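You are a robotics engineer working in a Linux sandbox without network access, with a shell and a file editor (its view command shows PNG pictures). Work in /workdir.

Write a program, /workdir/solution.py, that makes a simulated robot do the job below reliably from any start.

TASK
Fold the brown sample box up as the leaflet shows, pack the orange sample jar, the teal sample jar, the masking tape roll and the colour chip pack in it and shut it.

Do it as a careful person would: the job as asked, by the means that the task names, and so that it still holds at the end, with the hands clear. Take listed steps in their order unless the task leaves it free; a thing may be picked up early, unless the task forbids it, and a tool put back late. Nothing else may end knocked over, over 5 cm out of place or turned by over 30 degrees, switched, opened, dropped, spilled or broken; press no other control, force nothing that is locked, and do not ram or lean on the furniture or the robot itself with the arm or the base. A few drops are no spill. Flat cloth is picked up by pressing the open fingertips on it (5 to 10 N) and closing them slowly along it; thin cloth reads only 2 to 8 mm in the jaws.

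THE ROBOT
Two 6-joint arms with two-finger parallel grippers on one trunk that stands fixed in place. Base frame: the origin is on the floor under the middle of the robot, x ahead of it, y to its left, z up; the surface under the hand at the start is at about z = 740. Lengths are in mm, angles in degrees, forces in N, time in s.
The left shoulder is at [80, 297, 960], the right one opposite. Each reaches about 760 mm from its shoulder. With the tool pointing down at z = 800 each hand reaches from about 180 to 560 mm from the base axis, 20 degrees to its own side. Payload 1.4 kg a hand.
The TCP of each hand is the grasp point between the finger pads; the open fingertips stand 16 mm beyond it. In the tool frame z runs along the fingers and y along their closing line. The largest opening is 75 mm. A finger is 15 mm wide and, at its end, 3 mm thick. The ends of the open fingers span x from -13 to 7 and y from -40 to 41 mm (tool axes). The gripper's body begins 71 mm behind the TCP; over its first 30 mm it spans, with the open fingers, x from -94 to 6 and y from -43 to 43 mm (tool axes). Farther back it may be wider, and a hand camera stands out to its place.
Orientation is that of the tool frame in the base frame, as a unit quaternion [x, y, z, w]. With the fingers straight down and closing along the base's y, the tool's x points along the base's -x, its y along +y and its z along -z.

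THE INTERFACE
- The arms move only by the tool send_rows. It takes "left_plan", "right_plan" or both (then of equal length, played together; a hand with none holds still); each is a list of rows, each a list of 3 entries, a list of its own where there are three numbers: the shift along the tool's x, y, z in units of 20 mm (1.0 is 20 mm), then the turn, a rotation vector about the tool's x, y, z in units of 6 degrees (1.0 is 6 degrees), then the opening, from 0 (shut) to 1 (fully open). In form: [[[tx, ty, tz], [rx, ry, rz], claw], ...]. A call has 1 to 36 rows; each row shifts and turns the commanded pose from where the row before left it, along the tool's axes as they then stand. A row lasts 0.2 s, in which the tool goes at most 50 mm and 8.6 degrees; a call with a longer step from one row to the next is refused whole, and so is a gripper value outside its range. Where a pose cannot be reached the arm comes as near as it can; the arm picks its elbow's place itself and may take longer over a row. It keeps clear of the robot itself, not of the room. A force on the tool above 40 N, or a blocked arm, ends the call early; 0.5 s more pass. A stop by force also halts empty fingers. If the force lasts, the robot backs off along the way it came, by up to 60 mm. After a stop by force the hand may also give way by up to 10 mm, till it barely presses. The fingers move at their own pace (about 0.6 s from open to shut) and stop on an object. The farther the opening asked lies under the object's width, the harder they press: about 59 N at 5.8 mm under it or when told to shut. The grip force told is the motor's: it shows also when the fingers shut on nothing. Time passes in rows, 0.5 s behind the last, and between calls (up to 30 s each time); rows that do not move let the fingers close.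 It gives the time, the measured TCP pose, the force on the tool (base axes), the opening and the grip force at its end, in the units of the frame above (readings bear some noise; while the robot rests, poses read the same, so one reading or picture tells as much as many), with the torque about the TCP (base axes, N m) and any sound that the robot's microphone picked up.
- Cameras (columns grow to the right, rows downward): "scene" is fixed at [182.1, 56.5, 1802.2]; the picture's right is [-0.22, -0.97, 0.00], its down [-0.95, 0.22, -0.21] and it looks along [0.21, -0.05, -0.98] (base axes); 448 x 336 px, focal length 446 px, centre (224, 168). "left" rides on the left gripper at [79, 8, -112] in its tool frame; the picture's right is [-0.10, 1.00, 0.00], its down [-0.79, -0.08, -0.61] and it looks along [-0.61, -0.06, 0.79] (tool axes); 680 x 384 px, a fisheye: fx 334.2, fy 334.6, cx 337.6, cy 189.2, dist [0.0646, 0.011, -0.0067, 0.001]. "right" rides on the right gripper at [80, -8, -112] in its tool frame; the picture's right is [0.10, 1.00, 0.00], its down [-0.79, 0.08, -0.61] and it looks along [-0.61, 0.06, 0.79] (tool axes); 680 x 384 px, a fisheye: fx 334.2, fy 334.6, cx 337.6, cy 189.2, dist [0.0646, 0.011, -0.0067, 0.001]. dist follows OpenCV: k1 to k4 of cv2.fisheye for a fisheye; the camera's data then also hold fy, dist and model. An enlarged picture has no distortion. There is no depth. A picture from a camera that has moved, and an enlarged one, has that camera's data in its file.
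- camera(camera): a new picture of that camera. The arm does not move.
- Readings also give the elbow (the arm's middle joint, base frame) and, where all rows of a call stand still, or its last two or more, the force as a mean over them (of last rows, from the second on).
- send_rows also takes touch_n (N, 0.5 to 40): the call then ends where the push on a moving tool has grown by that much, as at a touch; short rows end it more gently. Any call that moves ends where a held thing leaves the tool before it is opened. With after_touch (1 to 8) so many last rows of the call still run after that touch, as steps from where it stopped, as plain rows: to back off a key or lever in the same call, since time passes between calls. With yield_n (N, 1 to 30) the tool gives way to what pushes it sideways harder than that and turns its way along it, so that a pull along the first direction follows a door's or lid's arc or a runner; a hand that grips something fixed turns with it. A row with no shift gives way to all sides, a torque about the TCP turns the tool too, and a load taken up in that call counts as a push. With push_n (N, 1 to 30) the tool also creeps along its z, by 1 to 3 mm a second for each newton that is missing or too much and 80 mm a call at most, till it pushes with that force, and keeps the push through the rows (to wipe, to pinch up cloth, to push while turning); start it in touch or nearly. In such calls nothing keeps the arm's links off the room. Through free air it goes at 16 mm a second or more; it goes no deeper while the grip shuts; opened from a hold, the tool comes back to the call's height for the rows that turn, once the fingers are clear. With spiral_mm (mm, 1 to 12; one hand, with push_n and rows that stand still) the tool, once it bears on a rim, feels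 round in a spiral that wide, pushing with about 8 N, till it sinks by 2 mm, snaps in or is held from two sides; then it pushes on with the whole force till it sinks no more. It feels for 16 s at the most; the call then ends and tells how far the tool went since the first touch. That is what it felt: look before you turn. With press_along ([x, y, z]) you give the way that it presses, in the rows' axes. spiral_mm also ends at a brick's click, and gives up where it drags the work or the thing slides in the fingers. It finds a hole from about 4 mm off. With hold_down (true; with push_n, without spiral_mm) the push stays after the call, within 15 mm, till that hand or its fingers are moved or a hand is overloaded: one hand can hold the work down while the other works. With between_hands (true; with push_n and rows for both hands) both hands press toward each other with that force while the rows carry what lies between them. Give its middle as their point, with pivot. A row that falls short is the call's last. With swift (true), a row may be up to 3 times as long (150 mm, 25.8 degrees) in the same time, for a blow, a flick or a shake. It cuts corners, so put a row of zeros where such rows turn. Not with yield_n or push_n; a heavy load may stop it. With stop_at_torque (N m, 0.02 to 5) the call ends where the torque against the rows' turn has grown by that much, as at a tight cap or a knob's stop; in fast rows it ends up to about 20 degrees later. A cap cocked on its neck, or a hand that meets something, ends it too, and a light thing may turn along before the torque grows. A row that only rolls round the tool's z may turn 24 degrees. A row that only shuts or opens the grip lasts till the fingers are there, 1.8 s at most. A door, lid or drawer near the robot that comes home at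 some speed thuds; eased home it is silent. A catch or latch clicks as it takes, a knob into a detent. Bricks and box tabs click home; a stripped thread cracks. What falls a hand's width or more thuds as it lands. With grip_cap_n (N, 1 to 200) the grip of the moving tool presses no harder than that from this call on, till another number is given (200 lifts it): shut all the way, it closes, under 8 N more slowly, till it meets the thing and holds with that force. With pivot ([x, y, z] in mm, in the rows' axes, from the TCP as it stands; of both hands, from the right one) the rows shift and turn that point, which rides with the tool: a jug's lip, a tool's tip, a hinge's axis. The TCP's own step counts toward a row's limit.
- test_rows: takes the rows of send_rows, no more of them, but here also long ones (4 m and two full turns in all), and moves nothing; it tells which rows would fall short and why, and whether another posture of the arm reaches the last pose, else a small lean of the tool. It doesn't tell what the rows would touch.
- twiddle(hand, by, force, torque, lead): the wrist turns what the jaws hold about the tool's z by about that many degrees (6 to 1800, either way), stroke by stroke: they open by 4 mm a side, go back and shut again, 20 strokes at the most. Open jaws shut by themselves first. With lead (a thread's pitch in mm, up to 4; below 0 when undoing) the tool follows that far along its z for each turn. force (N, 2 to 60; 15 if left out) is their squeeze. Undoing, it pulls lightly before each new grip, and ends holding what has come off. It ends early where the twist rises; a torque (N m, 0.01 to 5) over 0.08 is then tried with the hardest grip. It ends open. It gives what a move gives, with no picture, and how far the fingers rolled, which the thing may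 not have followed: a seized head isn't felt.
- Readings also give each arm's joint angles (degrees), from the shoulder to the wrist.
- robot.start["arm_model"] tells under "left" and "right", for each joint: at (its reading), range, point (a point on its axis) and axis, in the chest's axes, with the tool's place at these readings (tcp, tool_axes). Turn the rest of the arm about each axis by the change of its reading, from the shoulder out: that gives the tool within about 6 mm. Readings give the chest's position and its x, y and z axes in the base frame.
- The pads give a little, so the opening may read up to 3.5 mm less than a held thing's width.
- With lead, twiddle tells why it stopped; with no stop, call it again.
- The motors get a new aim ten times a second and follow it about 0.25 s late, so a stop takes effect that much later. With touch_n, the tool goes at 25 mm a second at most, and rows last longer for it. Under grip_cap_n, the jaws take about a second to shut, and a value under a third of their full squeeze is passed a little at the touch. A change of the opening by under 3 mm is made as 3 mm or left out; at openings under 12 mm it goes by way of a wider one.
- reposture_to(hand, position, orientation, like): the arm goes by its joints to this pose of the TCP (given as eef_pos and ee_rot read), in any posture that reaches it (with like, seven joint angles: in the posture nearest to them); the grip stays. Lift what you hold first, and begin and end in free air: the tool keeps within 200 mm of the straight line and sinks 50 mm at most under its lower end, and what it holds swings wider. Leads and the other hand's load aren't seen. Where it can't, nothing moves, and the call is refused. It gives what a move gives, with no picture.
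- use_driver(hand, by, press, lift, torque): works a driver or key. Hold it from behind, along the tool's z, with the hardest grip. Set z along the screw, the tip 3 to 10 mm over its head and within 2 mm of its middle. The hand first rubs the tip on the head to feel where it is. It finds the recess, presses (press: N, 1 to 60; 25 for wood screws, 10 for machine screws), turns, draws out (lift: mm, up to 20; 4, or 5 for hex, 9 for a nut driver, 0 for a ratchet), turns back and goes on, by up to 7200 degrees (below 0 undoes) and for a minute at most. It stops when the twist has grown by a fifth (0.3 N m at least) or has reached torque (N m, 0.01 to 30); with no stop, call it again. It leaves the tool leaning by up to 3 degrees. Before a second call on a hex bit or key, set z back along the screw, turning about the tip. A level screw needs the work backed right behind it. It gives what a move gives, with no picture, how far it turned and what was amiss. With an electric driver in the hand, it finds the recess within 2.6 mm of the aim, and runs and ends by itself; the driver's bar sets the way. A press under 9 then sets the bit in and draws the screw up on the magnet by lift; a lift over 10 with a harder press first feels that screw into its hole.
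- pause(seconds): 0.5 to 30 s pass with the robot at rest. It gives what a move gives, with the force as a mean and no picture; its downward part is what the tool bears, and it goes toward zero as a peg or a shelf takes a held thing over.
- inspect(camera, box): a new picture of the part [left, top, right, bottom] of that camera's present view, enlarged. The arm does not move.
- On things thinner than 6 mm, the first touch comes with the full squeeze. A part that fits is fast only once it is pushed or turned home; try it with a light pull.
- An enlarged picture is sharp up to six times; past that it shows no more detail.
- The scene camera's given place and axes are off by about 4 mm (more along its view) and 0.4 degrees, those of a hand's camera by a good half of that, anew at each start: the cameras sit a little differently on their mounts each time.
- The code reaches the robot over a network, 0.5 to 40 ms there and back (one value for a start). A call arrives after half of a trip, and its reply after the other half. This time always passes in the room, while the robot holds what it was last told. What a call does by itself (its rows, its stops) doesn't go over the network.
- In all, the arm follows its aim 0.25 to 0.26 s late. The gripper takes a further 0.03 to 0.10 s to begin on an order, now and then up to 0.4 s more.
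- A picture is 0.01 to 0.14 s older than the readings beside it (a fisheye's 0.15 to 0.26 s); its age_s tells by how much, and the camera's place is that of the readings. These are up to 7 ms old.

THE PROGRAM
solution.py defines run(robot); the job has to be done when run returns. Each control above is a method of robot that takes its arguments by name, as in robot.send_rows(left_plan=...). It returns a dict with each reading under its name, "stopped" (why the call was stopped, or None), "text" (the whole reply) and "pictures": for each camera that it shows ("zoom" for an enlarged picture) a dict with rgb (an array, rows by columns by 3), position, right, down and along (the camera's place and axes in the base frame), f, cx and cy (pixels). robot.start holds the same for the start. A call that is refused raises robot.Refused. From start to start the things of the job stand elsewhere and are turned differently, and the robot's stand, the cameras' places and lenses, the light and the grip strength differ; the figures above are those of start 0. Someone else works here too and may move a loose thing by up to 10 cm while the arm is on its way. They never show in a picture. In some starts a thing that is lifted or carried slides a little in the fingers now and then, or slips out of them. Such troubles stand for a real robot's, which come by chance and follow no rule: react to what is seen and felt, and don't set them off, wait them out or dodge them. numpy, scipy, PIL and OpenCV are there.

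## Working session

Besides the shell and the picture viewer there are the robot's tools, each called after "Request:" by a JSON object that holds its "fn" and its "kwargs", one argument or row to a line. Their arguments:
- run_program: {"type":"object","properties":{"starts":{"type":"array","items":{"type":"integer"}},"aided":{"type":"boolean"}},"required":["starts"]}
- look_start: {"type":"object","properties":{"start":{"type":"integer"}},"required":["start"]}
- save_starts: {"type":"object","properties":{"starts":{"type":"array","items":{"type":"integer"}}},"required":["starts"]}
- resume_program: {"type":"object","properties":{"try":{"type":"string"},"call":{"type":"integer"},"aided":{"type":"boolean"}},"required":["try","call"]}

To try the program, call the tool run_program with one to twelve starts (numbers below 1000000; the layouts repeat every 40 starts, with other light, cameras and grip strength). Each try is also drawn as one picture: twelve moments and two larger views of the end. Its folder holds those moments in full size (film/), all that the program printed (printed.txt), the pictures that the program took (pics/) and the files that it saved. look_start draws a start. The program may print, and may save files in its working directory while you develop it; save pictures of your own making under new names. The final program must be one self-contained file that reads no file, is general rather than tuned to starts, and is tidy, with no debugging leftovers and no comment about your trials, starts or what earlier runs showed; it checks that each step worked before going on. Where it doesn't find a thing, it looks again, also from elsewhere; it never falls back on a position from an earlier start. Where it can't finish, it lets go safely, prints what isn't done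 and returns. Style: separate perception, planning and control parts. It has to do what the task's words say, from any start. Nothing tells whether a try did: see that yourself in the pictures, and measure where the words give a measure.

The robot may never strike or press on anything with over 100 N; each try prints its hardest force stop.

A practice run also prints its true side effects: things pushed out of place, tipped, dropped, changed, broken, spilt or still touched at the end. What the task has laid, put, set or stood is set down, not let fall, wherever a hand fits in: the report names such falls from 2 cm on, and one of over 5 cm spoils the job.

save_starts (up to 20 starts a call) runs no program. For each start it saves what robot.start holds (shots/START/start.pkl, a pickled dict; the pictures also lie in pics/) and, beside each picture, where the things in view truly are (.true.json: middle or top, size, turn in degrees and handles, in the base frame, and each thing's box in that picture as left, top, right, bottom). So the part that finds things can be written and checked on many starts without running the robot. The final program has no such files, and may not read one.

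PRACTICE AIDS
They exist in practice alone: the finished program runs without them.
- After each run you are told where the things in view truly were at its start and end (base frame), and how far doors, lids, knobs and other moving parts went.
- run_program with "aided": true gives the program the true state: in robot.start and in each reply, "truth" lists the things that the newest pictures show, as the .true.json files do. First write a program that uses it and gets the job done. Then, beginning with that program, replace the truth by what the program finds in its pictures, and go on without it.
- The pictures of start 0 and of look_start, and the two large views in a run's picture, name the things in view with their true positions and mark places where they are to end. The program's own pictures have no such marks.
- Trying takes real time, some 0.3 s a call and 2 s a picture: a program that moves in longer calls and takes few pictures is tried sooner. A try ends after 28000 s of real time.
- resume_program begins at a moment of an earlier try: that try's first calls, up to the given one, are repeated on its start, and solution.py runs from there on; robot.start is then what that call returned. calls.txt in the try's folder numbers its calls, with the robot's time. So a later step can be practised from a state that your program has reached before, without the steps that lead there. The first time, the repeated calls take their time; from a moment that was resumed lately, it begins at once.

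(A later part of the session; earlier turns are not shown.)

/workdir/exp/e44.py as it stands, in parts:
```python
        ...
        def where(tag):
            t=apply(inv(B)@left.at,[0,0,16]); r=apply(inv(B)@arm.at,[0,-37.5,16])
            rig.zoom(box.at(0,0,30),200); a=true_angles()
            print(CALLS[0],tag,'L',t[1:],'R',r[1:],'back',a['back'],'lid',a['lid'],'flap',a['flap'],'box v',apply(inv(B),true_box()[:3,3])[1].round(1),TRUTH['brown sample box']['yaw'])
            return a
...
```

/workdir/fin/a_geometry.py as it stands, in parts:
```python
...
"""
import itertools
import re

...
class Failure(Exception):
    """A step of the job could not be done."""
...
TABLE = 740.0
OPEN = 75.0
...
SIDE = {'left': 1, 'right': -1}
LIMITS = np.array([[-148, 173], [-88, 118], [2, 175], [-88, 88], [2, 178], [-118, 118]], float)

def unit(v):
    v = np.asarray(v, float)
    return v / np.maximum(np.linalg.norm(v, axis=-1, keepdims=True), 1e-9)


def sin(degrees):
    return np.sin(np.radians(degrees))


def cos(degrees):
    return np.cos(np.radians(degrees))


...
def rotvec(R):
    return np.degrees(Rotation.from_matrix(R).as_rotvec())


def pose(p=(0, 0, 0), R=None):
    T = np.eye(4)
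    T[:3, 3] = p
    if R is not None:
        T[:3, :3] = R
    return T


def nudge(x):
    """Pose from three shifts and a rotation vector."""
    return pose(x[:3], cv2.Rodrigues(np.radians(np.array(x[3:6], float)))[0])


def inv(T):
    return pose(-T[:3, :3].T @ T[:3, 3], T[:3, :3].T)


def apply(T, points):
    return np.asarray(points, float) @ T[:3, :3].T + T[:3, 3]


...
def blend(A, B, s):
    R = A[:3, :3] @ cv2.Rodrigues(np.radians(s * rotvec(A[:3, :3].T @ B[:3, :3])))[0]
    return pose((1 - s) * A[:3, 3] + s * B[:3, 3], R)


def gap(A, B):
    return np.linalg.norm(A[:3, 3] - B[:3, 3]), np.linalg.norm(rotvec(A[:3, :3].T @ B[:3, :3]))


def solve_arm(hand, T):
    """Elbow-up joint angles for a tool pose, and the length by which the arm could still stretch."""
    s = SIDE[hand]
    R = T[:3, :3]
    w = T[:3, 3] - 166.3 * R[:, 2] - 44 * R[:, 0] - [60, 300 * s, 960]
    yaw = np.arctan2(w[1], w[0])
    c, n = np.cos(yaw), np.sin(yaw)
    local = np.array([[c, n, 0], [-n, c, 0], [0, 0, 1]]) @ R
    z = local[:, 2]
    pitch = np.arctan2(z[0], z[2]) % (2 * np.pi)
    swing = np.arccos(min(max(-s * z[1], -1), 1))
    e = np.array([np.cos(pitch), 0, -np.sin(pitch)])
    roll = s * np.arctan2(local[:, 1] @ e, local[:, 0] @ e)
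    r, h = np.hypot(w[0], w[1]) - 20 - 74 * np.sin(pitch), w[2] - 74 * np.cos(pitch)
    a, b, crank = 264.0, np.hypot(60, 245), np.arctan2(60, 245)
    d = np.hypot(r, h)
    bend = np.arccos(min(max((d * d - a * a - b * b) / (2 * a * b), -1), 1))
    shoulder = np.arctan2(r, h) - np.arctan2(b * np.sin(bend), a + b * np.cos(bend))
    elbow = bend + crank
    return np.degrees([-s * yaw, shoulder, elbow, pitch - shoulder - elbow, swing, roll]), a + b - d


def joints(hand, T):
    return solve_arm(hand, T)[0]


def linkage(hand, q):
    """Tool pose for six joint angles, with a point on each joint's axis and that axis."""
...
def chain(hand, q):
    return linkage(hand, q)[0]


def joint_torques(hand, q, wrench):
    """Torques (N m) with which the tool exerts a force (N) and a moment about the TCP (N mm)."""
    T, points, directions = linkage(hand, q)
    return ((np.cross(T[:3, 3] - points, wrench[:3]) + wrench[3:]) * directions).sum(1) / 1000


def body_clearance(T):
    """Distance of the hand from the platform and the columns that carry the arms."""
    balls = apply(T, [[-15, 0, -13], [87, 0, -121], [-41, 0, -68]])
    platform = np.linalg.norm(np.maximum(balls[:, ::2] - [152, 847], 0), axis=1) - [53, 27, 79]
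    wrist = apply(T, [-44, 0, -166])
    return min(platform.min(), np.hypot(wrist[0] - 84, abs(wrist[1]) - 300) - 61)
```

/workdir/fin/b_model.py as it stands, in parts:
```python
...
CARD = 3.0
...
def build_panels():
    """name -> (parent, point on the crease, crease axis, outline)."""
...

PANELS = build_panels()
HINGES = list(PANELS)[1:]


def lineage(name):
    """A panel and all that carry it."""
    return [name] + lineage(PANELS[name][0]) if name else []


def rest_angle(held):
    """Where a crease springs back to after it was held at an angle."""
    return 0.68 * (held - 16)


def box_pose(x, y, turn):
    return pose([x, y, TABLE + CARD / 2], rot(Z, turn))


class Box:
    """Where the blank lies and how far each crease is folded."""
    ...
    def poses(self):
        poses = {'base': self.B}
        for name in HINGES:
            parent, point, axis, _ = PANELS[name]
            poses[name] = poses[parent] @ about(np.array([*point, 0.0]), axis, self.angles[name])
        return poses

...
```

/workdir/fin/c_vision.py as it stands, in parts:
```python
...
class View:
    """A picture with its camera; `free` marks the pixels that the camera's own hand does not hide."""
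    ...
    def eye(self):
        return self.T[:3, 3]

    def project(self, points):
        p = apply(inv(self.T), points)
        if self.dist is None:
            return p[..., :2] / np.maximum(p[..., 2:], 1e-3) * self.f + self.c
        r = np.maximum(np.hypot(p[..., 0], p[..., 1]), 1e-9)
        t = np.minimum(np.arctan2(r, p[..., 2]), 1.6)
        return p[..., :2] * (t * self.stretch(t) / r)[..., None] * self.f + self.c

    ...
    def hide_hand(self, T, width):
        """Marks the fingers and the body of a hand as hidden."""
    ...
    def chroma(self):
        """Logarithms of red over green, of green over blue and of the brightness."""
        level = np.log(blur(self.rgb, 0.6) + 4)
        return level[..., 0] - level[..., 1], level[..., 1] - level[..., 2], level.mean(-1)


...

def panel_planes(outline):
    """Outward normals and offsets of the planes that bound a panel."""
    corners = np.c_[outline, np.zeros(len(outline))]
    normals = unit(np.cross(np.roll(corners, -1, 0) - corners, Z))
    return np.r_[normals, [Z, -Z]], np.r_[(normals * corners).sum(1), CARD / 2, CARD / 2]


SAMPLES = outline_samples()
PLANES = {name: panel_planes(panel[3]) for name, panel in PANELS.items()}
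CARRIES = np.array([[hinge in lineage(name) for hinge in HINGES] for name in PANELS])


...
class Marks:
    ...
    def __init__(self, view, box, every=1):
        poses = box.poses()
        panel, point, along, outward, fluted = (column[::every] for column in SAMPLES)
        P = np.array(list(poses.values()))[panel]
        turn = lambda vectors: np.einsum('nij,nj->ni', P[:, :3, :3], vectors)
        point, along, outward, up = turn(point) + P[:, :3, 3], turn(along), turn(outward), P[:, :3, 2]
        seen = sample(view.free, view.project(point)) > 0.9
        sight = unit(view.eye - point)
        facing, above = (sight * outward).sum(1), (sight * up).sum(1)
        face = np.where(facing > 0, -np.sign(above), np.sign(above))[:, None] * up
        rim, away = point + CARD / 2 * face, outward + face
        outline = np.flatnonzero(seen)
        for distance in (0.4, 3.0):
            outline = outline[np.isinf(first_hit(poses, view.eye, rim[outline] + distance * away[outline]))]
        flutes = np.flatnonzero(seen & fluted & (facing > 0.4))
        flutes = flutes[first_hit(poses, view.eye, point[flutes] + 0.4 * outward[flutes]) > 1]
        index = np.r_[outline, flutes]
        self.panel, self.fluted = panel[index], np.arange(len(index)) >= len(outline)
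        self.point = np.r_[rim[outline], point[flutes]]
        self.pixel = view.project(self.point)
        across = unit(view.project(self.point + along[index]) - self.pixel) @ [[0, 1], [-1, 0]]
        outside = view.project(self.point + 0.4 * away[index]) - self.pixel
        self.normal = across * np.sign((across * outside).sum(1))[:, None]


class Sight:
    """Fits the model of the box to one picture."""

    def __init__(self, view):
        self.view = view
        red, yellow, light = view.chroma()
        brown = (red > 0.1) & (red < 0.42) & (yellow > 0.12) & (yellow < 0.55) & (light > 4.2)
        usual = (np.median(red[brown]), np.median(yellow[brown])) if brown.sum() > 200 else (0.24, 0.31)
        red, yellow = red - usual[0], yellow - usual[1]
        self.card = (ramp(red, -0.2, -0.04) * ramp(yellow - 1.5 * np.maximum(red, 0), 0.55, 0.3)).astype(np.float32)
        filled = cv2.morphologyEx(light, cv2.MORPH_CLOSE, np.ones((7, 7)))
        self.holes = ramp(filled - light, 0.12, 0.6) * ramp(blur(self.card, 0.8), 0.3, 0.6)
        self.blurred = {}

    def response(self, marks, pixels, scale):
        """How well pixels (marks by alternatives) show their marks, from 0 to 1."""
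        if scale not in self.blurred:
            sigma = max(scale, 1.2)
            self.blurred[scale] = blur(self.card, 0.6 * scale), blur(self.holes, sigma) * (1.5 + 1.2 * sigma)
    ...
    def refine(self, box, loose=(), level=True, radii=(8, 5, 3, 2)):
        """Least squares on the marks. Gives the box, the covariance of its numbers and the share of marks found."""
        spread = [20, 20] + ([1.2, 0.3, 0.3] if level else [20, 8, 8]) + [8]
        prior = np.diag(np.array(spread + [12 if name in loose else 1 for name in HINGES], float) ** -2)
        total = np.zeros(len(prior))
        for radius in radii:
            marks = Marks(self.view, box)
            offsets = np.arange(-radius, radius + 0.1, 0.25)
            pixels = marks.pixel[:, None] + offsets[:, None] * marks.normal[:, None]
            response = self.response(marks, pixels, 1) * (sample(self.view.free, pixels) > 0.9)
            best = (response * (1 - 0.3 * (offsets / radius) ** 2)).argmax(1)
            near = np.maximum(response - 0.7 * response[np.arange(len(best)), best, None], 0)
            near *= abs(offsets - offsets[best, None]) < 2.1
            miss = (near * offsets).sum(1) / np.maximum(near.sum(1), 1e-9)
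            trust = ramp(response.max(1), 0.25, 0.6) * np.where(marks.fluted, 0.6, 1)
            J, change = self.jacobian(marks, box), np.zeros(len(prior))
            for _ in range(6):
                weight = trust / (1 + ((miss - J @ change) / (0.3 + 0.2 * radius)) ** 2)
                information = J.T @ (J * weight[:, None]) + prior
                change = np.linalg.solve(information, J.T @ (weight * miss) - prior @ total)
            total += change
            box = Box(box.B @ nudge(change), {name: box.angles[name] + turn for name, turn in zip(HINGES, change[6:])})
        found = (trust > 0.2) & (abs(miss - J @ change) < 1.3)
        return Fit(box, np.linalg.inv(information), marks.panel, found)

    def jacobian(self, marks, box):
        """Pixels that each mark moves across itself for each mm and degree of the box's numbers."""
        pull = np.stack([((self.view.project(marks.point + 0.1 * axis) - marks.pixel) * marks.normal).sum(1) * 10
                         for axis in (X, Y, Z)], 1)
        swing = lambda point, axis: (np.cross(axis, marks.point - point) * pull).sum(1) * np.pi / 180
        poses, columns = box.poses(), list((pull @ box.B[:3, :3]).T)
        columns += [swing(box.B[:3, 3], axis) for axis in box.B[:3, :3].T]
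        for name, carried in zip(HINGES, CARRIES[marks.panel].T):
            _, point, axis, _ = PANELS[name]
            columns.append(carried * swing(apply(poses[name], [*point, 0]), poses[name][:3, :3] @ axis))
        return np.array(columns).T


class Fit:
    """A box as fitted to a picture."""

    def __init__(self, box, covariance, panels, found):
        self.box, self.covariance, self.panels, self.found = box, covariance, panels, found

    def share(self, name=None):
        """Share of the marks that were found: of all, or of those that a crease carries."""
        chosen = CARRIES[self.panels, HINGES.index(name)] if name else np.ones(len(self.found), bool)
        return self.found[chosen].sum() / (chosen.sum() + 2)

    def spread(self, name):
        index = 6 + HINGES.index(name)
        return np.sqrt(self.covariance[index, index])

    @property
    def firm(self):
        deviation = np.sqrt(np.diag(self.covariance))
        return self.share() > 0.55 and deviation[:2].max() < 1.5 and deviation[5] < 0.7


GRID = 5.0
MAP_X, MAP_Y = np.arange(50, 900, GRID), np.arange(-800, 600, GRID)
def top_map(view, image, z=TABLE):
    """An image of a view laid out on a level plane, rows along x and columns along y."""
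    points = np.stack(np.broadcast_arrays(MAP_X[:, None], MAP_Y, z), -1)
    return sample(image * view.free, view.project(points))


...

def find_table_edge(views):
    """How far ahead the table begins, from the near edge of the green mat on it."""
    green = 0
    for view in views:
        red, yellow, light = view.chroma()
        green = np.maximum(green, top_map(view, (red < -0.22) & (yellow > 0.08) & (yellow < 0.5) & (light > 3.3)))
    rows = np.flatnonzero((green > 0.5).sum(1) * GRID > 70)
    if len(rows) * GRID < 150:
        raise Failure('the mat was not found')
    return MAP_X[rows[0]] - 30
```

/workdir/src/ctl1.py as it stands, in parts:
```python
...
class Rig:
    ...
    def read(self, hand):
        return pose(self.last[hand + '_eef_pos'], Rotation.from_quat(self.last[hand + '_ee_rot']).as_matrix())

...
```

View /workdir/tmp/a.png

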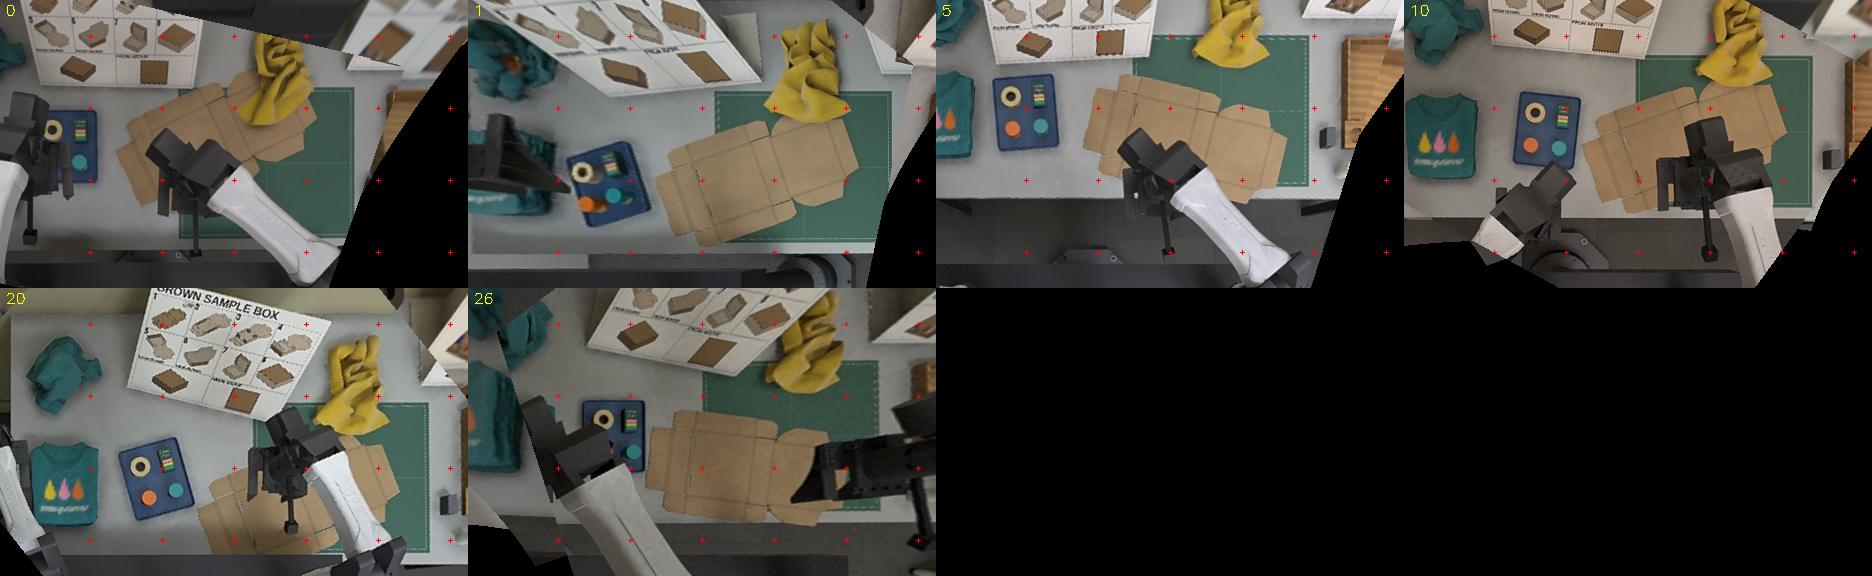

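```bash
cd /workdir && grep -n "wing" src/model.py; python3 - <<'E'
import re
s=open('fin/a_geometry.py').read()
a=s.index('def solve_arm'); b=s.index('def joints')
s=s[:a]+'''def solve_arm(hand, T):
    """Elbow-up joint angles for tool poses, and the length by which the arm could still stretch."""
    s = SIDE[hand]
    x, y, z, p = (np.moveaxis(T[..., :3, column], -1, 0) for column in range(4))
    w = p - 166.3 * z - 44 * x
    ahead, aside, up = w[0] - 60, w[1] - 300 * s, w[2] - 960
    yaw = np.arctan2(aside, ahead)
    radial = lambda v: np.cos(yaw) * v[0] + np.sin(yaw) * v[1]
    pitch = np.arctan2(radial(z), z[2]) % (2 * np.pi)
    swing = np.arccos(np.clip(s * (np.sin(yaw) * z[0] - np.cos(yaw) * z[1]), -1, 1))
    square = lambda v: np.cos(pitch) * radial(v) - np.sin(pitch) * v[2]
    roll = s * np.arctan2(square(y), square(x))
    r, h = np.hypot(ahead, aside) - 20 - 74 * np.sin(pitch), up - 74 * np.cos(pitch)
    a, b, crank = 264.0, np.hypot(60, 245), np.arctan2(60, 245)
    d = np.hypot(r, h)
    bend = np.arccos(np.clip((d * d - a * a - b * b) / (2 * a * b), -1, 1))
    shoulder = np.arctan2(r, h) - np.arctan2(b * np.sin(bend), a + b * np.cos(bend))
    elbow = bend + crank
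    return np.degrees(np.stack([-s * yaw, shoulder, elbow, pitch - shoulder - elbow, swing, roll], -1)), a + b - d


'''+s[b:]
a=s.index('def body_clearance')
s=s[:a]+'''def body_clearance(T):
    """Distance of the hand from the platform and the columns that carry the arms."""
    balls = T[..., :3, :] @ np.array([[-15, 0, -13, 1], [87, 0, -121, 1], [-41, 0, -68, 1], [-44, 0, -166, 1.0]]).T
    x, y, z = np.moveaxis(balls, -2, 0)
    platform = np.hypot(np.maximum(x - 152, 0), np.maximum(z - 847, 0))[..., :3] - [53, 27, 79]
    return np.minimum(platform.min(-1), np.hypot(x[..., 3] - 84, abs(y[..., 3]) - 300) - 61)


def room(hand, T, offset=0):
    """How far tool poses lie inside what the arm can do; negative where it cannot take them."""
    q, stretch = solve_arm(hand, T)
    free = np.minimum(q - offset - LIMITS[:, 0], LIMITS[:, 1] - q + offset).min(-1)
    return np.minimum(np.minimum(stretch, free), (body_clearance(T) - 8) / 2)
'''
s=s.replace("LIMITS = np.array([[-148, 173], [-88, 118], [2, 175],","LIMITS = np.array([[-148, 173], [-88, 118], [2, 175],")
s=s.replace("import itertools\n","import copy\nimport itertools\n")
open('fin/a_geometry.py','w').write(s)

s=open('fin/b_model.py').read()
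s=s.replace('''PANELS = build_panels()
HINGES = list(PANELS)[1:]
''','''def panel_planes(outline):
    """Outward normals and offsets of the planes that bound a panel."""
    corners = np.c_[outline, np.zeros(len(outline))]
    normals = unit(np.cross(np.roll(corners, -1, 0) - corners, Z))
    return np.r_[normals, [Z, -Z]], np.r_[(normals * corners).sum(1), CARD / 2, CARD / 2]


PANELS = build_panels()
HINGES = list(PANELS)[1:]
PLANES = {name: panel_planes(panel[3]) for name, panel in PANELS.items()}
''')
s=s.replace('''def rest_angle(held):''','''def branch(name):
    """A panel and all that it carries."""
    return [other for other in PANELS if name in lineage(other)]


def rest_angle(held):''')
s+='''
    def corners(self):
        return np.concatenate([apply(P, np.c_[PANELS[name][3], np.zeros(len(PANELS[name][3]))])
                               for name, P in self.poses().items()])

    def clearance(self, points, skip=()):
        """About how far the nearest of some points is from the card."""
        nearest = np.inf
        for name, P in self.poses().items():
            if name not in skip:
                normals, offsets = PLANES[name]
                nearest = min(nearest, (apply(inv(P), points) @ normals.T - offsets).max(-1).min())
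        return nearest
'''
open('fin/b_model.py','w').write(s)

s=open('fin/c_vision.py').read()
a=s.index('def panel_planes'); b=s.index('SAMPLES = ')
s=s[:a]+s[b:]
s=s.replace("PLANES = {name: panel_planes(panel[3]) for name, panel in PANELS.items()}\n","")
# jacobian moves to Marks
a=s.index('    def jacobian'); b=s.index('class Fit')
s=s[:a].rstrip()+'\n\n\n'+s[b:]
s=s.replace('''        self.normal = across * np.sign((across * outside).sum(1))[:, None]
''','''        self.normal = across * np.sign((across * outside).sum(1))[:, None]
        self.view, self.poses = view, poses

    def jacobian(self):
        """Pixels that each mark moves across itself for each mm and degree of the box's numbers."""
        pull = np.stack([((self.view.project(self.point + 0.1 * axis) - self.pixel) * self.normal).sum(1) * 10
                         for axis in (X, Y, Z)], 1)
        moment, B = np.cross(self.point, pull), self.poses['base']
        swing = lambda point, axis: (moment @ axis - pull @ np.cross(axis, point)) * np.pi / 180
        columns = list((pull @ B[:3, :3]).T) + [swing(B[:3, 3], axis) for axis in B[:3, :3].T]
        for name, carried in zip(HINGES, CARRIES[self.panel].T):
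            _, point, axis, _ = PANELS[name]
            columns.append(carried * swing(apply(self.poses[name], [*point, 0]), self.poses[name][:3, :3] @ axis))
        return np.array(columns).T


def foreknowledge(loose, level=True):
    """What is known of the box's pose and creases before a picture, as an information matrix."""
    spread = [20, 20] + ([1.2, 0.3, 0.3] if level else [20, 8, 8]) + [8]
    return np.diag(np.array(spread + [12 if name in loose else 1 for name in HINGES], float) ** -2)
''')
s=s.replace('''        spread = [20, 20] + ([1.2, 0.3, 0.3] if level else [20, 8, 8]) + [8]
        prior = np.diag(np.array(spread + [12 if name in loose else 1 for name in HINGES], float) ** -2)
''','''        prior = foreknowledge(loose, level)
''')
s=s.replace("self.jacobian(marks, box)","marks.jacobian()")
s=s.replace('''        """Least squares on the marks. Gives the box, the covariance of its numbers and the share of marks found."""''','''        """Least squares on the marks."""''')
a=s.index('def find_table_edge')
s=s[:a]
open('fin/c_vision.py','w').write(s)
E
cat >> fin/c_vision.py <<'E'
def largest_patch(mask):
    labels, count = ndimage.label(mask)
    return labels == 1 + np.argmax(np.bincount(labels.ravel(), minlength=2)[1:]) if count else mask


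class Table:
    """The free part of the table: bounded by its front edge, the right edge of the mat, and the tray."""

    def __init__(self, views):
        green = blue = False
        for view in views:
            red, yellow, light = view.chroma()
            steep = np.hypot(MAP_X[:, None] - view.eye[0], MAP_Y - view.eye[1]) < 2.2 * (view.eye[2] - TABLE)
            green |= steep & (top_map(view, (red < -0.22) & (yellow > 0.08) & (yellow < 0.5) & (light > 3.3)) > 0.5)
            blue |= steep & (top_map(view, (red < -0.22) & (yellow < -0.25) & (light > 3.0), TABLE + 8) > 0.5)
        green, blue = (ndimage.binary_opening(mask, np.ones((3, 3))) for mask in (green, blue))
        rows, columns = np.flatnonzero(green.sum(1) * GRID > 70), np.flatnonzero(green.sum(0) * GRID > 70)
        i, j = np.nonzero(largest_patch(ndimage.binary_closing(blue, np.ones((5, 5)))))
        if min(len(rows), len(columns)) * GRID < 200 or len(i) * GRID ** 2 < 12000:
            raise Failure('the mat or the tray was not found')
        self.edge, self.right = MAP_X[rows[0]] - 30, MAP_Y[columns[0]]
        self.tray = cv2.boxPoints(cv2.minAreaRect(np.float32(np.c_[MAP_X[i], MAP_Y[j]]))).astype(float)

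    def from_tray(self, points):
        normals, offsets = panel_planes(self.tray)
        return (points[..., :2] @ normals[:4, :2].T - offsets[:4]).max(-1)


class Calibration:
    """Joint offsets and camera mount of one arm, from its pictures of the blank on the level table."""

    def __init__(self, hand, mount):
        self.hand, self.given, self.mount = hand, mount, mount
        self.numbers, self.samples, self.places = np.zeros(12), [], []

    @property
    def offset(self):
        return self.numbers[:6]

    def correct(self, picture, width):
        """The view of a picture from where the camera truly was."""
        view = View(picture)
        view.q = joints(self.hand, view.T @ inv(self.given))
        T = chain(self.hand, view.q + self.offset)
        view.T = T @ self.mount
        view.hide_hand(T, width)
        return view

    def begin(self, box, doubt):
        """The pictures that follow show the blank at one place, known so far to within some mm."""
        self.places.append((np.array(box.place), doubt * np.array([1, 1, 0.2])))

    def add(self, view, fit):
        """Takes in a picture and gives the place of the blank."""
        B = fit.box.B
        _, points, directions = linkage(self.hand, view.q + self.offset)
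        play = 0.2 * np.c_[np.cross(directions, B[:3, 3] - points) @ B[:3, :3] * np.pi / 180, directions @ B[:3, :3]]
        covariance = fit.covariance[:6, :6] + play.T @ play + np.diag([0.3] * 3 + [0.1] * 3) ** 2
        self.samples.append((view.q, inv(view.T) @ B, np.linalg.inv(np.linalg.cholesky(covariance)), len(self.places) - 1))
        guess, doubt = (np.array(column) for column in zip(*self.places))

        def misses(x):
            places, mount = x[12:].reshape(-1, 3), self.given @ nudge(x[6:12])
            rows = [x[:12] / np.repeat([3, 2, 0.3], [6, 3, 3]), ((places - guess) / doubt).ravel()]
            for q, seen, weight, index in self.samples:
                E = inv(box_pose(*places[index])) @ chain(self.hand, q + x[:6]) @ mount @ seen
                rows.append(weight @ np.r_[E[:3, 3], rotvec(E[:3, :3])])
            return np.concatenate(rows)

        x = least_squares(misses, np.r_[self.numbers, guess.ravel()], loss='soft_l1', f_scale=2, ftol=1e-4).x
        self.numbers, self.mount = x[:12], self.given @ nudge(x[6:12])
        return Box(box_pose(*x[-3:]))
E
cat > fin/d_control.py <<'E'


# ---------------------------------------------------------------- control

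STIFFNESS = np.array([80, 80, 80, 20, 10, 10.0])
FRICTION = np.array([0.2, 1.0, 0.65, 0.55, 0.55, 0.7])
STRAIGHT = 17.0


class Stopped(Failure):
    """An arm met something that it should not have."""


class Step:
    """A true tool pose, a jaw opening and the wrench that the tool is to exert there."""

    def __init__(self, T, jaws=None, force=(0, 0, 0), at=None, moment=(0, 0, 0), dwell=0):
        lever = np.zeros(3) if at is None else at - T[:3, 3]
        self.T, self.jaws, self.dwell = T, jaws, dwell
        self.wrench = np.r_[force, np.cross(lever, force) + moment]


class Move:
    """Steps made in one go. Then, in this order, the arm may settle, work its jaws and wait."""

    def __init__(self, *steps, stride=25, turn=5, lead=1.0, settle=0, jaws=None, grip=200, wait=0):
        self.steps = [step if isinstance(step, Step) else Step(step) for step in steps]
        self.stride, self.turn, self.lead = stride, turn, lead
        self.settle, self.jaws, self.grip, self.wait = settle, jaws, grip, wait


class Arm:
    """Turns true tool poses into rows for one soft arm: its aim leads the goal by the joints' give and friction."""

    def __init__(self, hand, start):
        self.hand = hand
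        self.update(start)
        self.calibration = Calibration(hand, inv(self.read) @ View(start['pictures'][hand]).T)
        self.jaws, self.adrift = min(self.width, OPEN), False
        self.resync()

    def update(self, reply):
        get = lambda key: reply[f'{self.hand}_{key}']
        self.read = pose(get('eef_pos'), Rotation.from_quat(get('ee_rot')).as_matrix())
        self.width, self.posture = get('width'), list(get('joint angles'))

    def resync(self):
        self.aim, self.goal, self.trim = self.read, Step(self.at), np.zeros(6)

    @property
    def at(self):
        return chain(self.hand, joints(self.hand, self.read) + self.calibration.offset)

    def room(self, T):
        return room(self.hand, T, self.calibration.offset)

    def command(self, q, wrench):
        q = q - self.calibration.offset + self.trim + np.degrees(joint_torques(self.hand, q, wrench) / STIFFNESS)
        q[2] = max(q[2], STRAIGHT)
        return chain(self.hand, np.clip(q, *LIMITS.T))

    def aims(self, move):
        aims, last = [], joints(self.hand, self.goal.T)
        for step in move.steps:
            self.jaws = self.jaws if step.jaws is None else float(np.clip(step.jaws, 0, OPEN))
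            far, angle = gap(self.goal.T, step.T)
            push = np.linalg.norm(step.wrench[:3] - self.goal.wrench[:3])
            count = int(np.ceil(max(far / move.stride, angle / move.turn, push / 5, 0.1)))
            for s in np.arange(1, count + 1) / count:
                q = joints(self.hand, blend(self.goal.T, step.T, s))
                self.trim = np.clip(self.trim + 2 * (q - last), -move.lead * FRICTION, move.lead * FRICTION)
                aims.append((self.command(q, (1 - s) * self.goal.wrench + s * step.wrench), self.jaws))
                last = q
            aims += aims[-1:] * step.dwell
            self.goal = step
        return aims

    def correction(self):
        """Aims that overcome the friction which keeps the joints short of the goal."""
        q = joints(self.hand, self.goal.T)
        error = q - joints(self.hand, self.at)
        held = joints(self.hand, self.aim) - joints(self.hand, self.read)
        way = np.sign(error)
        self.trim = np.where(abs(error) > 0.08, way * np.maximum(0.85 * FRICTION, way * held), 0.5 * held)
        return [(self.command(q, self.goal.wrench), self.jaws)] * 2

    def rows(self, aims):
        """Up to a call's worth of rows, each with its aim and the number of aims reached by then."""
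        rows, last = [], self.aim
        for index, (T, jaws) in enumerate(aims):
            far, angle = gap(last, T)
            count, first = int(np.ceil(max(far / 48, angle / 8.3, 0.1))), last
            for s in np.arange(1, count + 1) / count:
                aim = blend(first, T, s)
                D, last = inv(last) @ aim, aim
                row = [(D[:3, 3] / 20).tolist(), (rotvec(D[:3, :3]) / 6).tolist(), jaws / OPEN]
                rows.append((row, aim, index + int(s == 1)))
        return rows[:36]


class Rig:
    """Both arms, the cameras and the microphone."""

    def __init__(self, robot):
        self.robot, self.clicks = robot, 0
        self.arms = {hand: Arm(hand, robot.start) for hand in SIDE}

    def call(self, control, **arguments):
        try:
            reply = getattr(self.robot, control)(**arguments)
        except self.robot.Refused as refusal:
            for arm in self.arms.values():
                arm.goal = Step(arm.at)
            raise Stopped(f'{control} was refused: {refusal}')
        if 'left_eef_pos' in reply:
            for arm in self.arms.values():
                arm.update(reply)
        self.clicks += sum(line.count('click') for line in reply['text'].split('\n') if line.startswith('heard'))
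        return reply

    def send(self, arm, aims, **options):
        """Plays aims. A stop takes both arms' aims back to where they are; a change in the grip is no reason to end."""
        while aims:
            rows, targets, done = zip(*arm.rows(aims))
            reply = self.call('send_rows', **{arm.hand + '_plan': list(rows)}, **options)
            if 'held thing left' in (reply['stopped'] or ''):
                other = next(other for other in self.arms.values() if other is not arm)
                pressing, other.aim, arm.aim = other.aim, other.read, arm.read
                if other.goal.wrench.any():
                    self.send(other, [(pressing, other.jaws)])
                row = re.search(r'stopped in row (\d+)', reply['text'])
                aims = aims[min(done[int(row[1]) - 1 if row else -1], len(aims) - 1):]
            elif reply['stopped']:
                for each in self.arms.values():
                    each.resync()
                raise Stopped(f"the {arm.hand} arm was stopped: {reply['stopped']}")
            else:
                arm.adrift |= 'out of reach' in reply['text'] or 'would meet' in reply['text']
                arm.aim, aims = targets[-1], aims[done[-1]:]

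    def perform(self, hand, *moves):
        arm = self.arms[hand]
        for move in moves:
            self.send(arm, arm.aims(move))
            for _ in range(4 if move.settle else 0):
                if gap(arm.at, arm.goal.T)[0] > move.settle:
                    self.send(arm, arm.correction())
            if move.jaws is not None:
                arm.jaws = float(move.jaws)
                self.send(arm, [(arm.aim, arm.jaws)], grip_cap_n=move.grip)
            if move.wait:
                self.call('pause', seconds=move.wait)

    def anchor(self, hand):
        """In free air: gives the arm a known aim again after it fell short of one."""
        arm = self.arms[hand]
        if arm.adrift:
            T = arm.read
            self.call('reposture_to', hand=hand, position=T[:3, 3].tolist(), like=arm.posture,
                      orientation=Rotation.from_matrix(T[:3, :3]).as_quat().tolist())
            arm.resync()
            arm.aim, arm.adrift = T, False

    def picture(self, camera):
        return self.call('camera', camera=camera)['pictures'][camera]

    def look(self, hand):
        arm = self.arms[hand]
        return arm.calibration.correct(self.picture(hand), arm.width)
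E
grep -h "!!" runs/*/printed.txt | sed -E 's/^ *!! [0-9]+ //; s/[0-9.-]+/N/g' | sort | uniq -c | sort -rn | head -30
```

```text
22:    wing = [(87.1, -296.3), (132.2, -279.3), (132.2, -197), (124, -179.7), (114.8, -164.3), (105.8, -154.5),
28:        panels[name + ' wing'] = ('lid', (87.1 * s, 0), -s * Y, [(s * u, v) for u, v in wing][::s])
     18 right hand out of reach, approached as far as the arm can: row N (row N: joint N at its end (N is at the shoulder); short by N mm and N degrees)
     14    !! stops so far: N, the hardest at N N
     12 right hand out of reach, approached as far as the arm can: row N (row N: the arm would meet the robot's body; short by N mm and N degrees)
      3 stopped in row N (right hand): the held thing left the tool; the commanded pose is now the measured one
      3 stopped in row N (left hand): the held thing left the tool; the commanded pose is now the measured one
      3 right hand out of reach, approached as far as the arm can: row N (row N: the arm can't take that pose from this posture; short by N mm and N degrees)
      2 the left forearm leant on something, up to N N
      2 right hand out of reach, approached as far as the arm can: row N (row N: the arm would meet the other arm; short by N mm and N degrees)
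      2 right hand out of reach, approached as far as the arm can: row N (row N: joint N, N at its end (N is at the shoulder); short by N mm and N degrees)
      1 stopped in row N (right hand): the force on the tool passed its limit at N N (the readings are from after the stop); the commanded pose is now the measured one
      1 stopped in row N (right hand): the arm was blocked (hand on something outside); the commanded pose is now the measured one
      1 stopped in row N (right hand): the arm was blocked (arm near the robot's body); the commanded pose is now the measured one
      1 stopped in row N (left hand): the force on the tool passed its limit at N N (the readings are from after the stop); the commanded pose is now the measured one
      1 heard: click, click
      1    !! stopped in row N (right hand): the force on the tool passed its limit at N N (the readings are from after the stop); the commanded pose is now the measured one
```

```bash
cd /workdir && grep -n "Section(" exp/e2*.py exp/e3[0-4].py | cut -c1-220; cat exp/e30.py exp/e31.py exp/e32.py exp/e33.py; grep -v "^ *!! *stops" runs/047*/printed.txt | cut -c1-210 | tail -32;  grep -v "^ *!! *stops" runs/048*/printed.txt | cut -c1-210
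```

```text
exp/e20.py:3:    return max((Section(box,name,L,along,c) for c in (1,-1)),key=lambda s: margin('right',[s.stand(0,r,50) for r in rolls]))
exp/e22.py:5:        cut=lambda: Section(box,'inner',51.8,-15,-1)
exp/e22.py:15:        f.raise_front(Section(box,'front',53,-15,-1),tot()); f.refresh(); checkpoint(f)
exp/e23.py:6:        f.roll_over(Section(box,'front',53,-15,-1)); checkpoint(f)
exp/e24.py:51:        cut = Section(box,'front',53,-15,-1)
exp/e25.py:5:        cut=lambda: Section(box,'top',58.6,-15,-1)
exp/e25.py:17:        f.lift(Section(box,'front',55,-21,-1),0,56,dwell=10); f.refresh(); checkpoint(f)
exp/e26.py:24:        hoist(f, Section(box,'front',61.3,-21,-1),0,56); f.refresh(); checkpoint(f)
exp/e27.py:24:        hoist(f, Section(box,'front',61.3,-21,-1),box.angles['front'],60,tighten=0); f.refresh(); checkpoint(f)
exp/e27.py:26:        press_over(f, Section(box,'front',61.3,-15,-1))
exp/e28.py:4:        press_over(f, Section(box,'front',61.3,-5,-1,20))
exp/e29.py:45:        raise_front(f, Section(box,'front',53,0,-1,10)); f.refresh(); checkpoint(f)
exp/e29.py:47:        push_over(f, Section(box,'front',53,0,-1,25)); checkpoint(f)
exp/e30.py:5:            cuts=[Section(box,n,53.5,0,cam) for cam in (1,-1)]
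exp/e31.py:5:        f.lift(Section(box,'inner',51.8,-15,-1),0,42); f.refresh()
exp/e31.py:12:        raise_front(f, Section(box,'front',53,0,-1,10)); f.refresh(); checkpoint(f)
exp/e32.py:6:        f.lift(Section(box,'inner',51.8,-15,-1),0,42); f.refresh()
exp/e32.py:15:        raise_front(f, Section(box,'front',53,0,-1,10)); f.refresh(); checkpoint(f)
exp/e33.py:4:        push_over(f, Section(box,'front',53,0,-1,25)); checkpoint(f)
exp/e34.py:25:        push_over(f, Section(box,'front',53,0,-1,25)); checkpoint(f)
def run(robot):
    f = resume(robot,'028',253); box=f.box
    try:
        for n in ('near','far'):
            cuts=[Section(box,n,53.5,0,cam) for cam in (1,-1)]
            ms=[margin('right',[c.stand(56,r,w) for r,w in ((3,75),(30,75),(30,30))]+[c.stand(56,3,75,70)]) for c in cuts]; print(ms)
            overfold(f,cuts[int(np.argmax(ms))],box.angles[n]); f.refresh(); checkpoint(f)
    except Failure as e: print(e)
    finally: dump()
def run(robot):
    f = resume(robot,'042',299); box=f.box
    try:
        note=Folder.note; Folder.note=lambda s,t,*a,**k: note(s,t,*a,**k) if t in('turned','free') else None
        f.lift(Section(box,'inner',51.8,-15,-1),0,42); f.refresh()
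        for n in ('near front ear','far front ear','near back ear','far back ear'):
            for _ in range(3):
                if box.angles[n]<72: f.turn_ear(n,146); f.refresh()
        Folder.note=note
        checkpoint(f)
        f.pin(); f.refresh(); checkpoint(f)
        raise_front(f, Section(box,'front',53,0,-1,10)); f.refresh(); checkpoint(f)
    except Failure as e: print(e)
    finally: dump()
def run(robot):
    f = resume(robot,'042',276); box=f.box
    try:
        bend(f,'far',150); f.refresh(); checkpoint(f)
        note=Folder.note; Folder.note=lambda s,t,*a,**k: note(s,t,*a,**k) if t in('free',) else None
        f.lift(Section(box,'inner',51.8,-15,-1),0,42); f.refresh()
        for n in ('near front ear','far front ear','near back ear','far back ear'):
            for _ in range(3):
                if box.angles[n]<72:
                    turn_ear(f,n,146); f.refresh()
                    assert abs(box.B[1,0])<0.3
        Folder.note=note
        checkpoint(f)
        f.pin(); f.refresh(); checkpoint(f)
        raise_front(f, Section(box,'front',53,0,-1,10)); f.refresh(); checkpoint(f)
    except Failure as e: print(e)
    finally: dump()
def run(robot):
    f = resume(robot,'044',459); box=f.box
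    try:
        push_over(f, Section(box,'front',53,0,-1,25)); checkpoint(f)
    except Failure as e: print(e)
    finally: dump()
436 tilted off [-10.8  -1.    1.5] rot [-0.5  1.8 -0.1] w 2.3 g 56 F [ 5. -0.  7.] {'far': 92.0} [379.0, -173.0, 741.0] -5.0  
439 free off [ 1.4 -1.9  0.7] rot [-0.6 -0.9 -0.2] w 36.1 g 0 F [-0. -1. -1.] {'far': 89.6} [379.0, -173.0, 742.0] -5.0  
455 tilted off [-2.5 -0.9  1.8] rot [-1.1 -1.1  0.6] w 1.9 g 57 F [-6. -3.  7.] {'near': 91.9, 'front': 1.0} [379.0, -175.0, 743.0] -5.0 1 
458 free off [ 0.1  3.8 -3.5] rot [-0.1 -1.3  0.3] w 36.1 g 0 F [-0.  1. -2.] {'near': 89.2} [379.0, -175.0, 742.0] -5.0  
471 pinned off [-4.8 -4.4 -3. ] rot [-1.7  0.3  0.1] w 0.0 g 43 F [ 0.  1. 22.] {} [379.0, -175.0, 741.0] -5.0  
CHECKPOINT 472 
491 free a -85.2 z 123.2 roll -44.7 w 44.8 g 0 F [ 5. -3. -1.] {'near': 85.6, 'near front ear': 84.5, 'front': 48.5, 'top': 1.4, 'inner': 21.0, 'far': 88.5, 'far front ear': 89.3} [378.0, -175.0, 741.0] -5.0  
CHECKPOINT 492 
498 roll a 14.9 z 70.3 roll -47.6 w 39.9 g 0 F [-0.  7.  4.] {'near front ear': 90.4, 'front': 90.5, 'top': 8.6, 'inner': 30.5, 'far front ear': 90.1} [378.0, -175.0, 741.0] -5.0  
500 roll a 24.1 z 60.3 roll -38.4 w 33.8 g 1 F [-2.  7.  8.] {'near front ear': 93.2, 'top': 35.7, 'inner': 39.9, 'far front ear': 94.9} [378.0, -175.0, 741.0] -5.0  
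502 roll a 27.3 z 26.8 roll -21.4 w 27.4 g 2 F [0. 0. 7.] {'near': 90.2, 'near front ear': 91.0, 'front': 89.6, 'top': 97.5, 'inner': 48.8, 'far': 90.2, 'far front ear': 90.8} [378.0, -175.0, 741.0] -5.0  
504 roll a 26.0 z 4.8 roll -8.5 w 27.4 g 2 F [-2.  1.  4.] {'near front ear': 89.6, 'inner': 62.2, 'far front ear': 89.6} [378.0, -175.0, 741.0] -5.0  
506 roll a 28.3 z 0.5 roll -3.5 w 27.4 g 2 F [-2.  3.  4.] {} [378.0, -175.0, 741.0] -5.0  
508 roll a 26.9 z -1.1 roll -0.7 w 27.7 g 4 F [-4.  3.  5.] {} [378.0, -175.0, 741.0] -5.0  
   !! 509 stopped in row 2 (left hand): the held thing left the tool; the commanded pose is now the measured one
511 roll a 16.3 z -2.8 roll 0.3 w 20.1 g 0 F [ 1. -5.  8.] {'top': 71.7, 'inner': 101.6} [378.0, -175.0, 741.0] -5.0  
513 roll a 13.2 z -1.4 roll -0.2 w 13.3 g 10 F [ 1. -5.  4.] {'front': 90.2, 'top': 69.1, 'inner': 106.0} [379.0, -175.0, 741.0] -6.0  
CHECKPOINT 513 
515 squeezed a 9.6 z -1.3 roll 0.0 w 8.7 g 30 F [ 0. -3.  2.] {'inner': 111.0} [380.0, -176.0, 742.0] -7.0  
517 opened a 15.6 z -1.3 roll 0.5 w 24.7 g 0 F [ 1. -4.  3.] {'top': 69.8, 'inner': 105.7} [380.0, -176.0, 741.0] -7.0  
CHECKPOINT 517 
524 up a 15.8 z 25.0 roll 0.2 w 24.7 g 0 F [ 2. -5. -1.] {} [380.0, -176.0, 741.0] -7.0  
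527 sq a 9.4 z 25.4 roll -0.2 w 8.7 g 18 F [ 1. -1.  0.] {'inner': 110.3} [380.0, -176.0, 742.0] -7.0  
529 down a 10.8 z 21.8 roll -0.3 w 8.7 g 19 F [ 0. -2. 11.] {} [380.0, -176.0, 741.0] -7.0  
531 down a 11.1 z 17.6 roll -0.6 w 9.1 g 20 F [-0.  0. 21.] {'top': 79.4, 'inner': 100.9} [380.0, -176.0, 741.0] -7.0  
   !! 532 heard: click, click
533 down a 8.8 z 9.0 roll -0.1 w 9.1 g 20 F [-0. -0. 27.] {'top': 80.2, 'inner': 100.2} [380.0, -176.0, 742.0] -7.0  
   !! 534 stopped in row 1 (left hand): the force on the tool passed its limit at 108 N (the readings are from after the stop); the commanded pose is now the measured one
535 open a 11.8 z -1.7 roll 0.8 w 25.8 g 0 F [ 1. -0.  4.] {'inner': 99.6} [380.0, -176.0, 741.0] -7.0  
537 out a 17.0 z 74.9 roll 0.2 w 26.2 g 0 F [ 0. -0. -1.] {'inner': 98.6} [380.0, -176.0, 742.0] -7.0  
CHECKPOINT 540 
```

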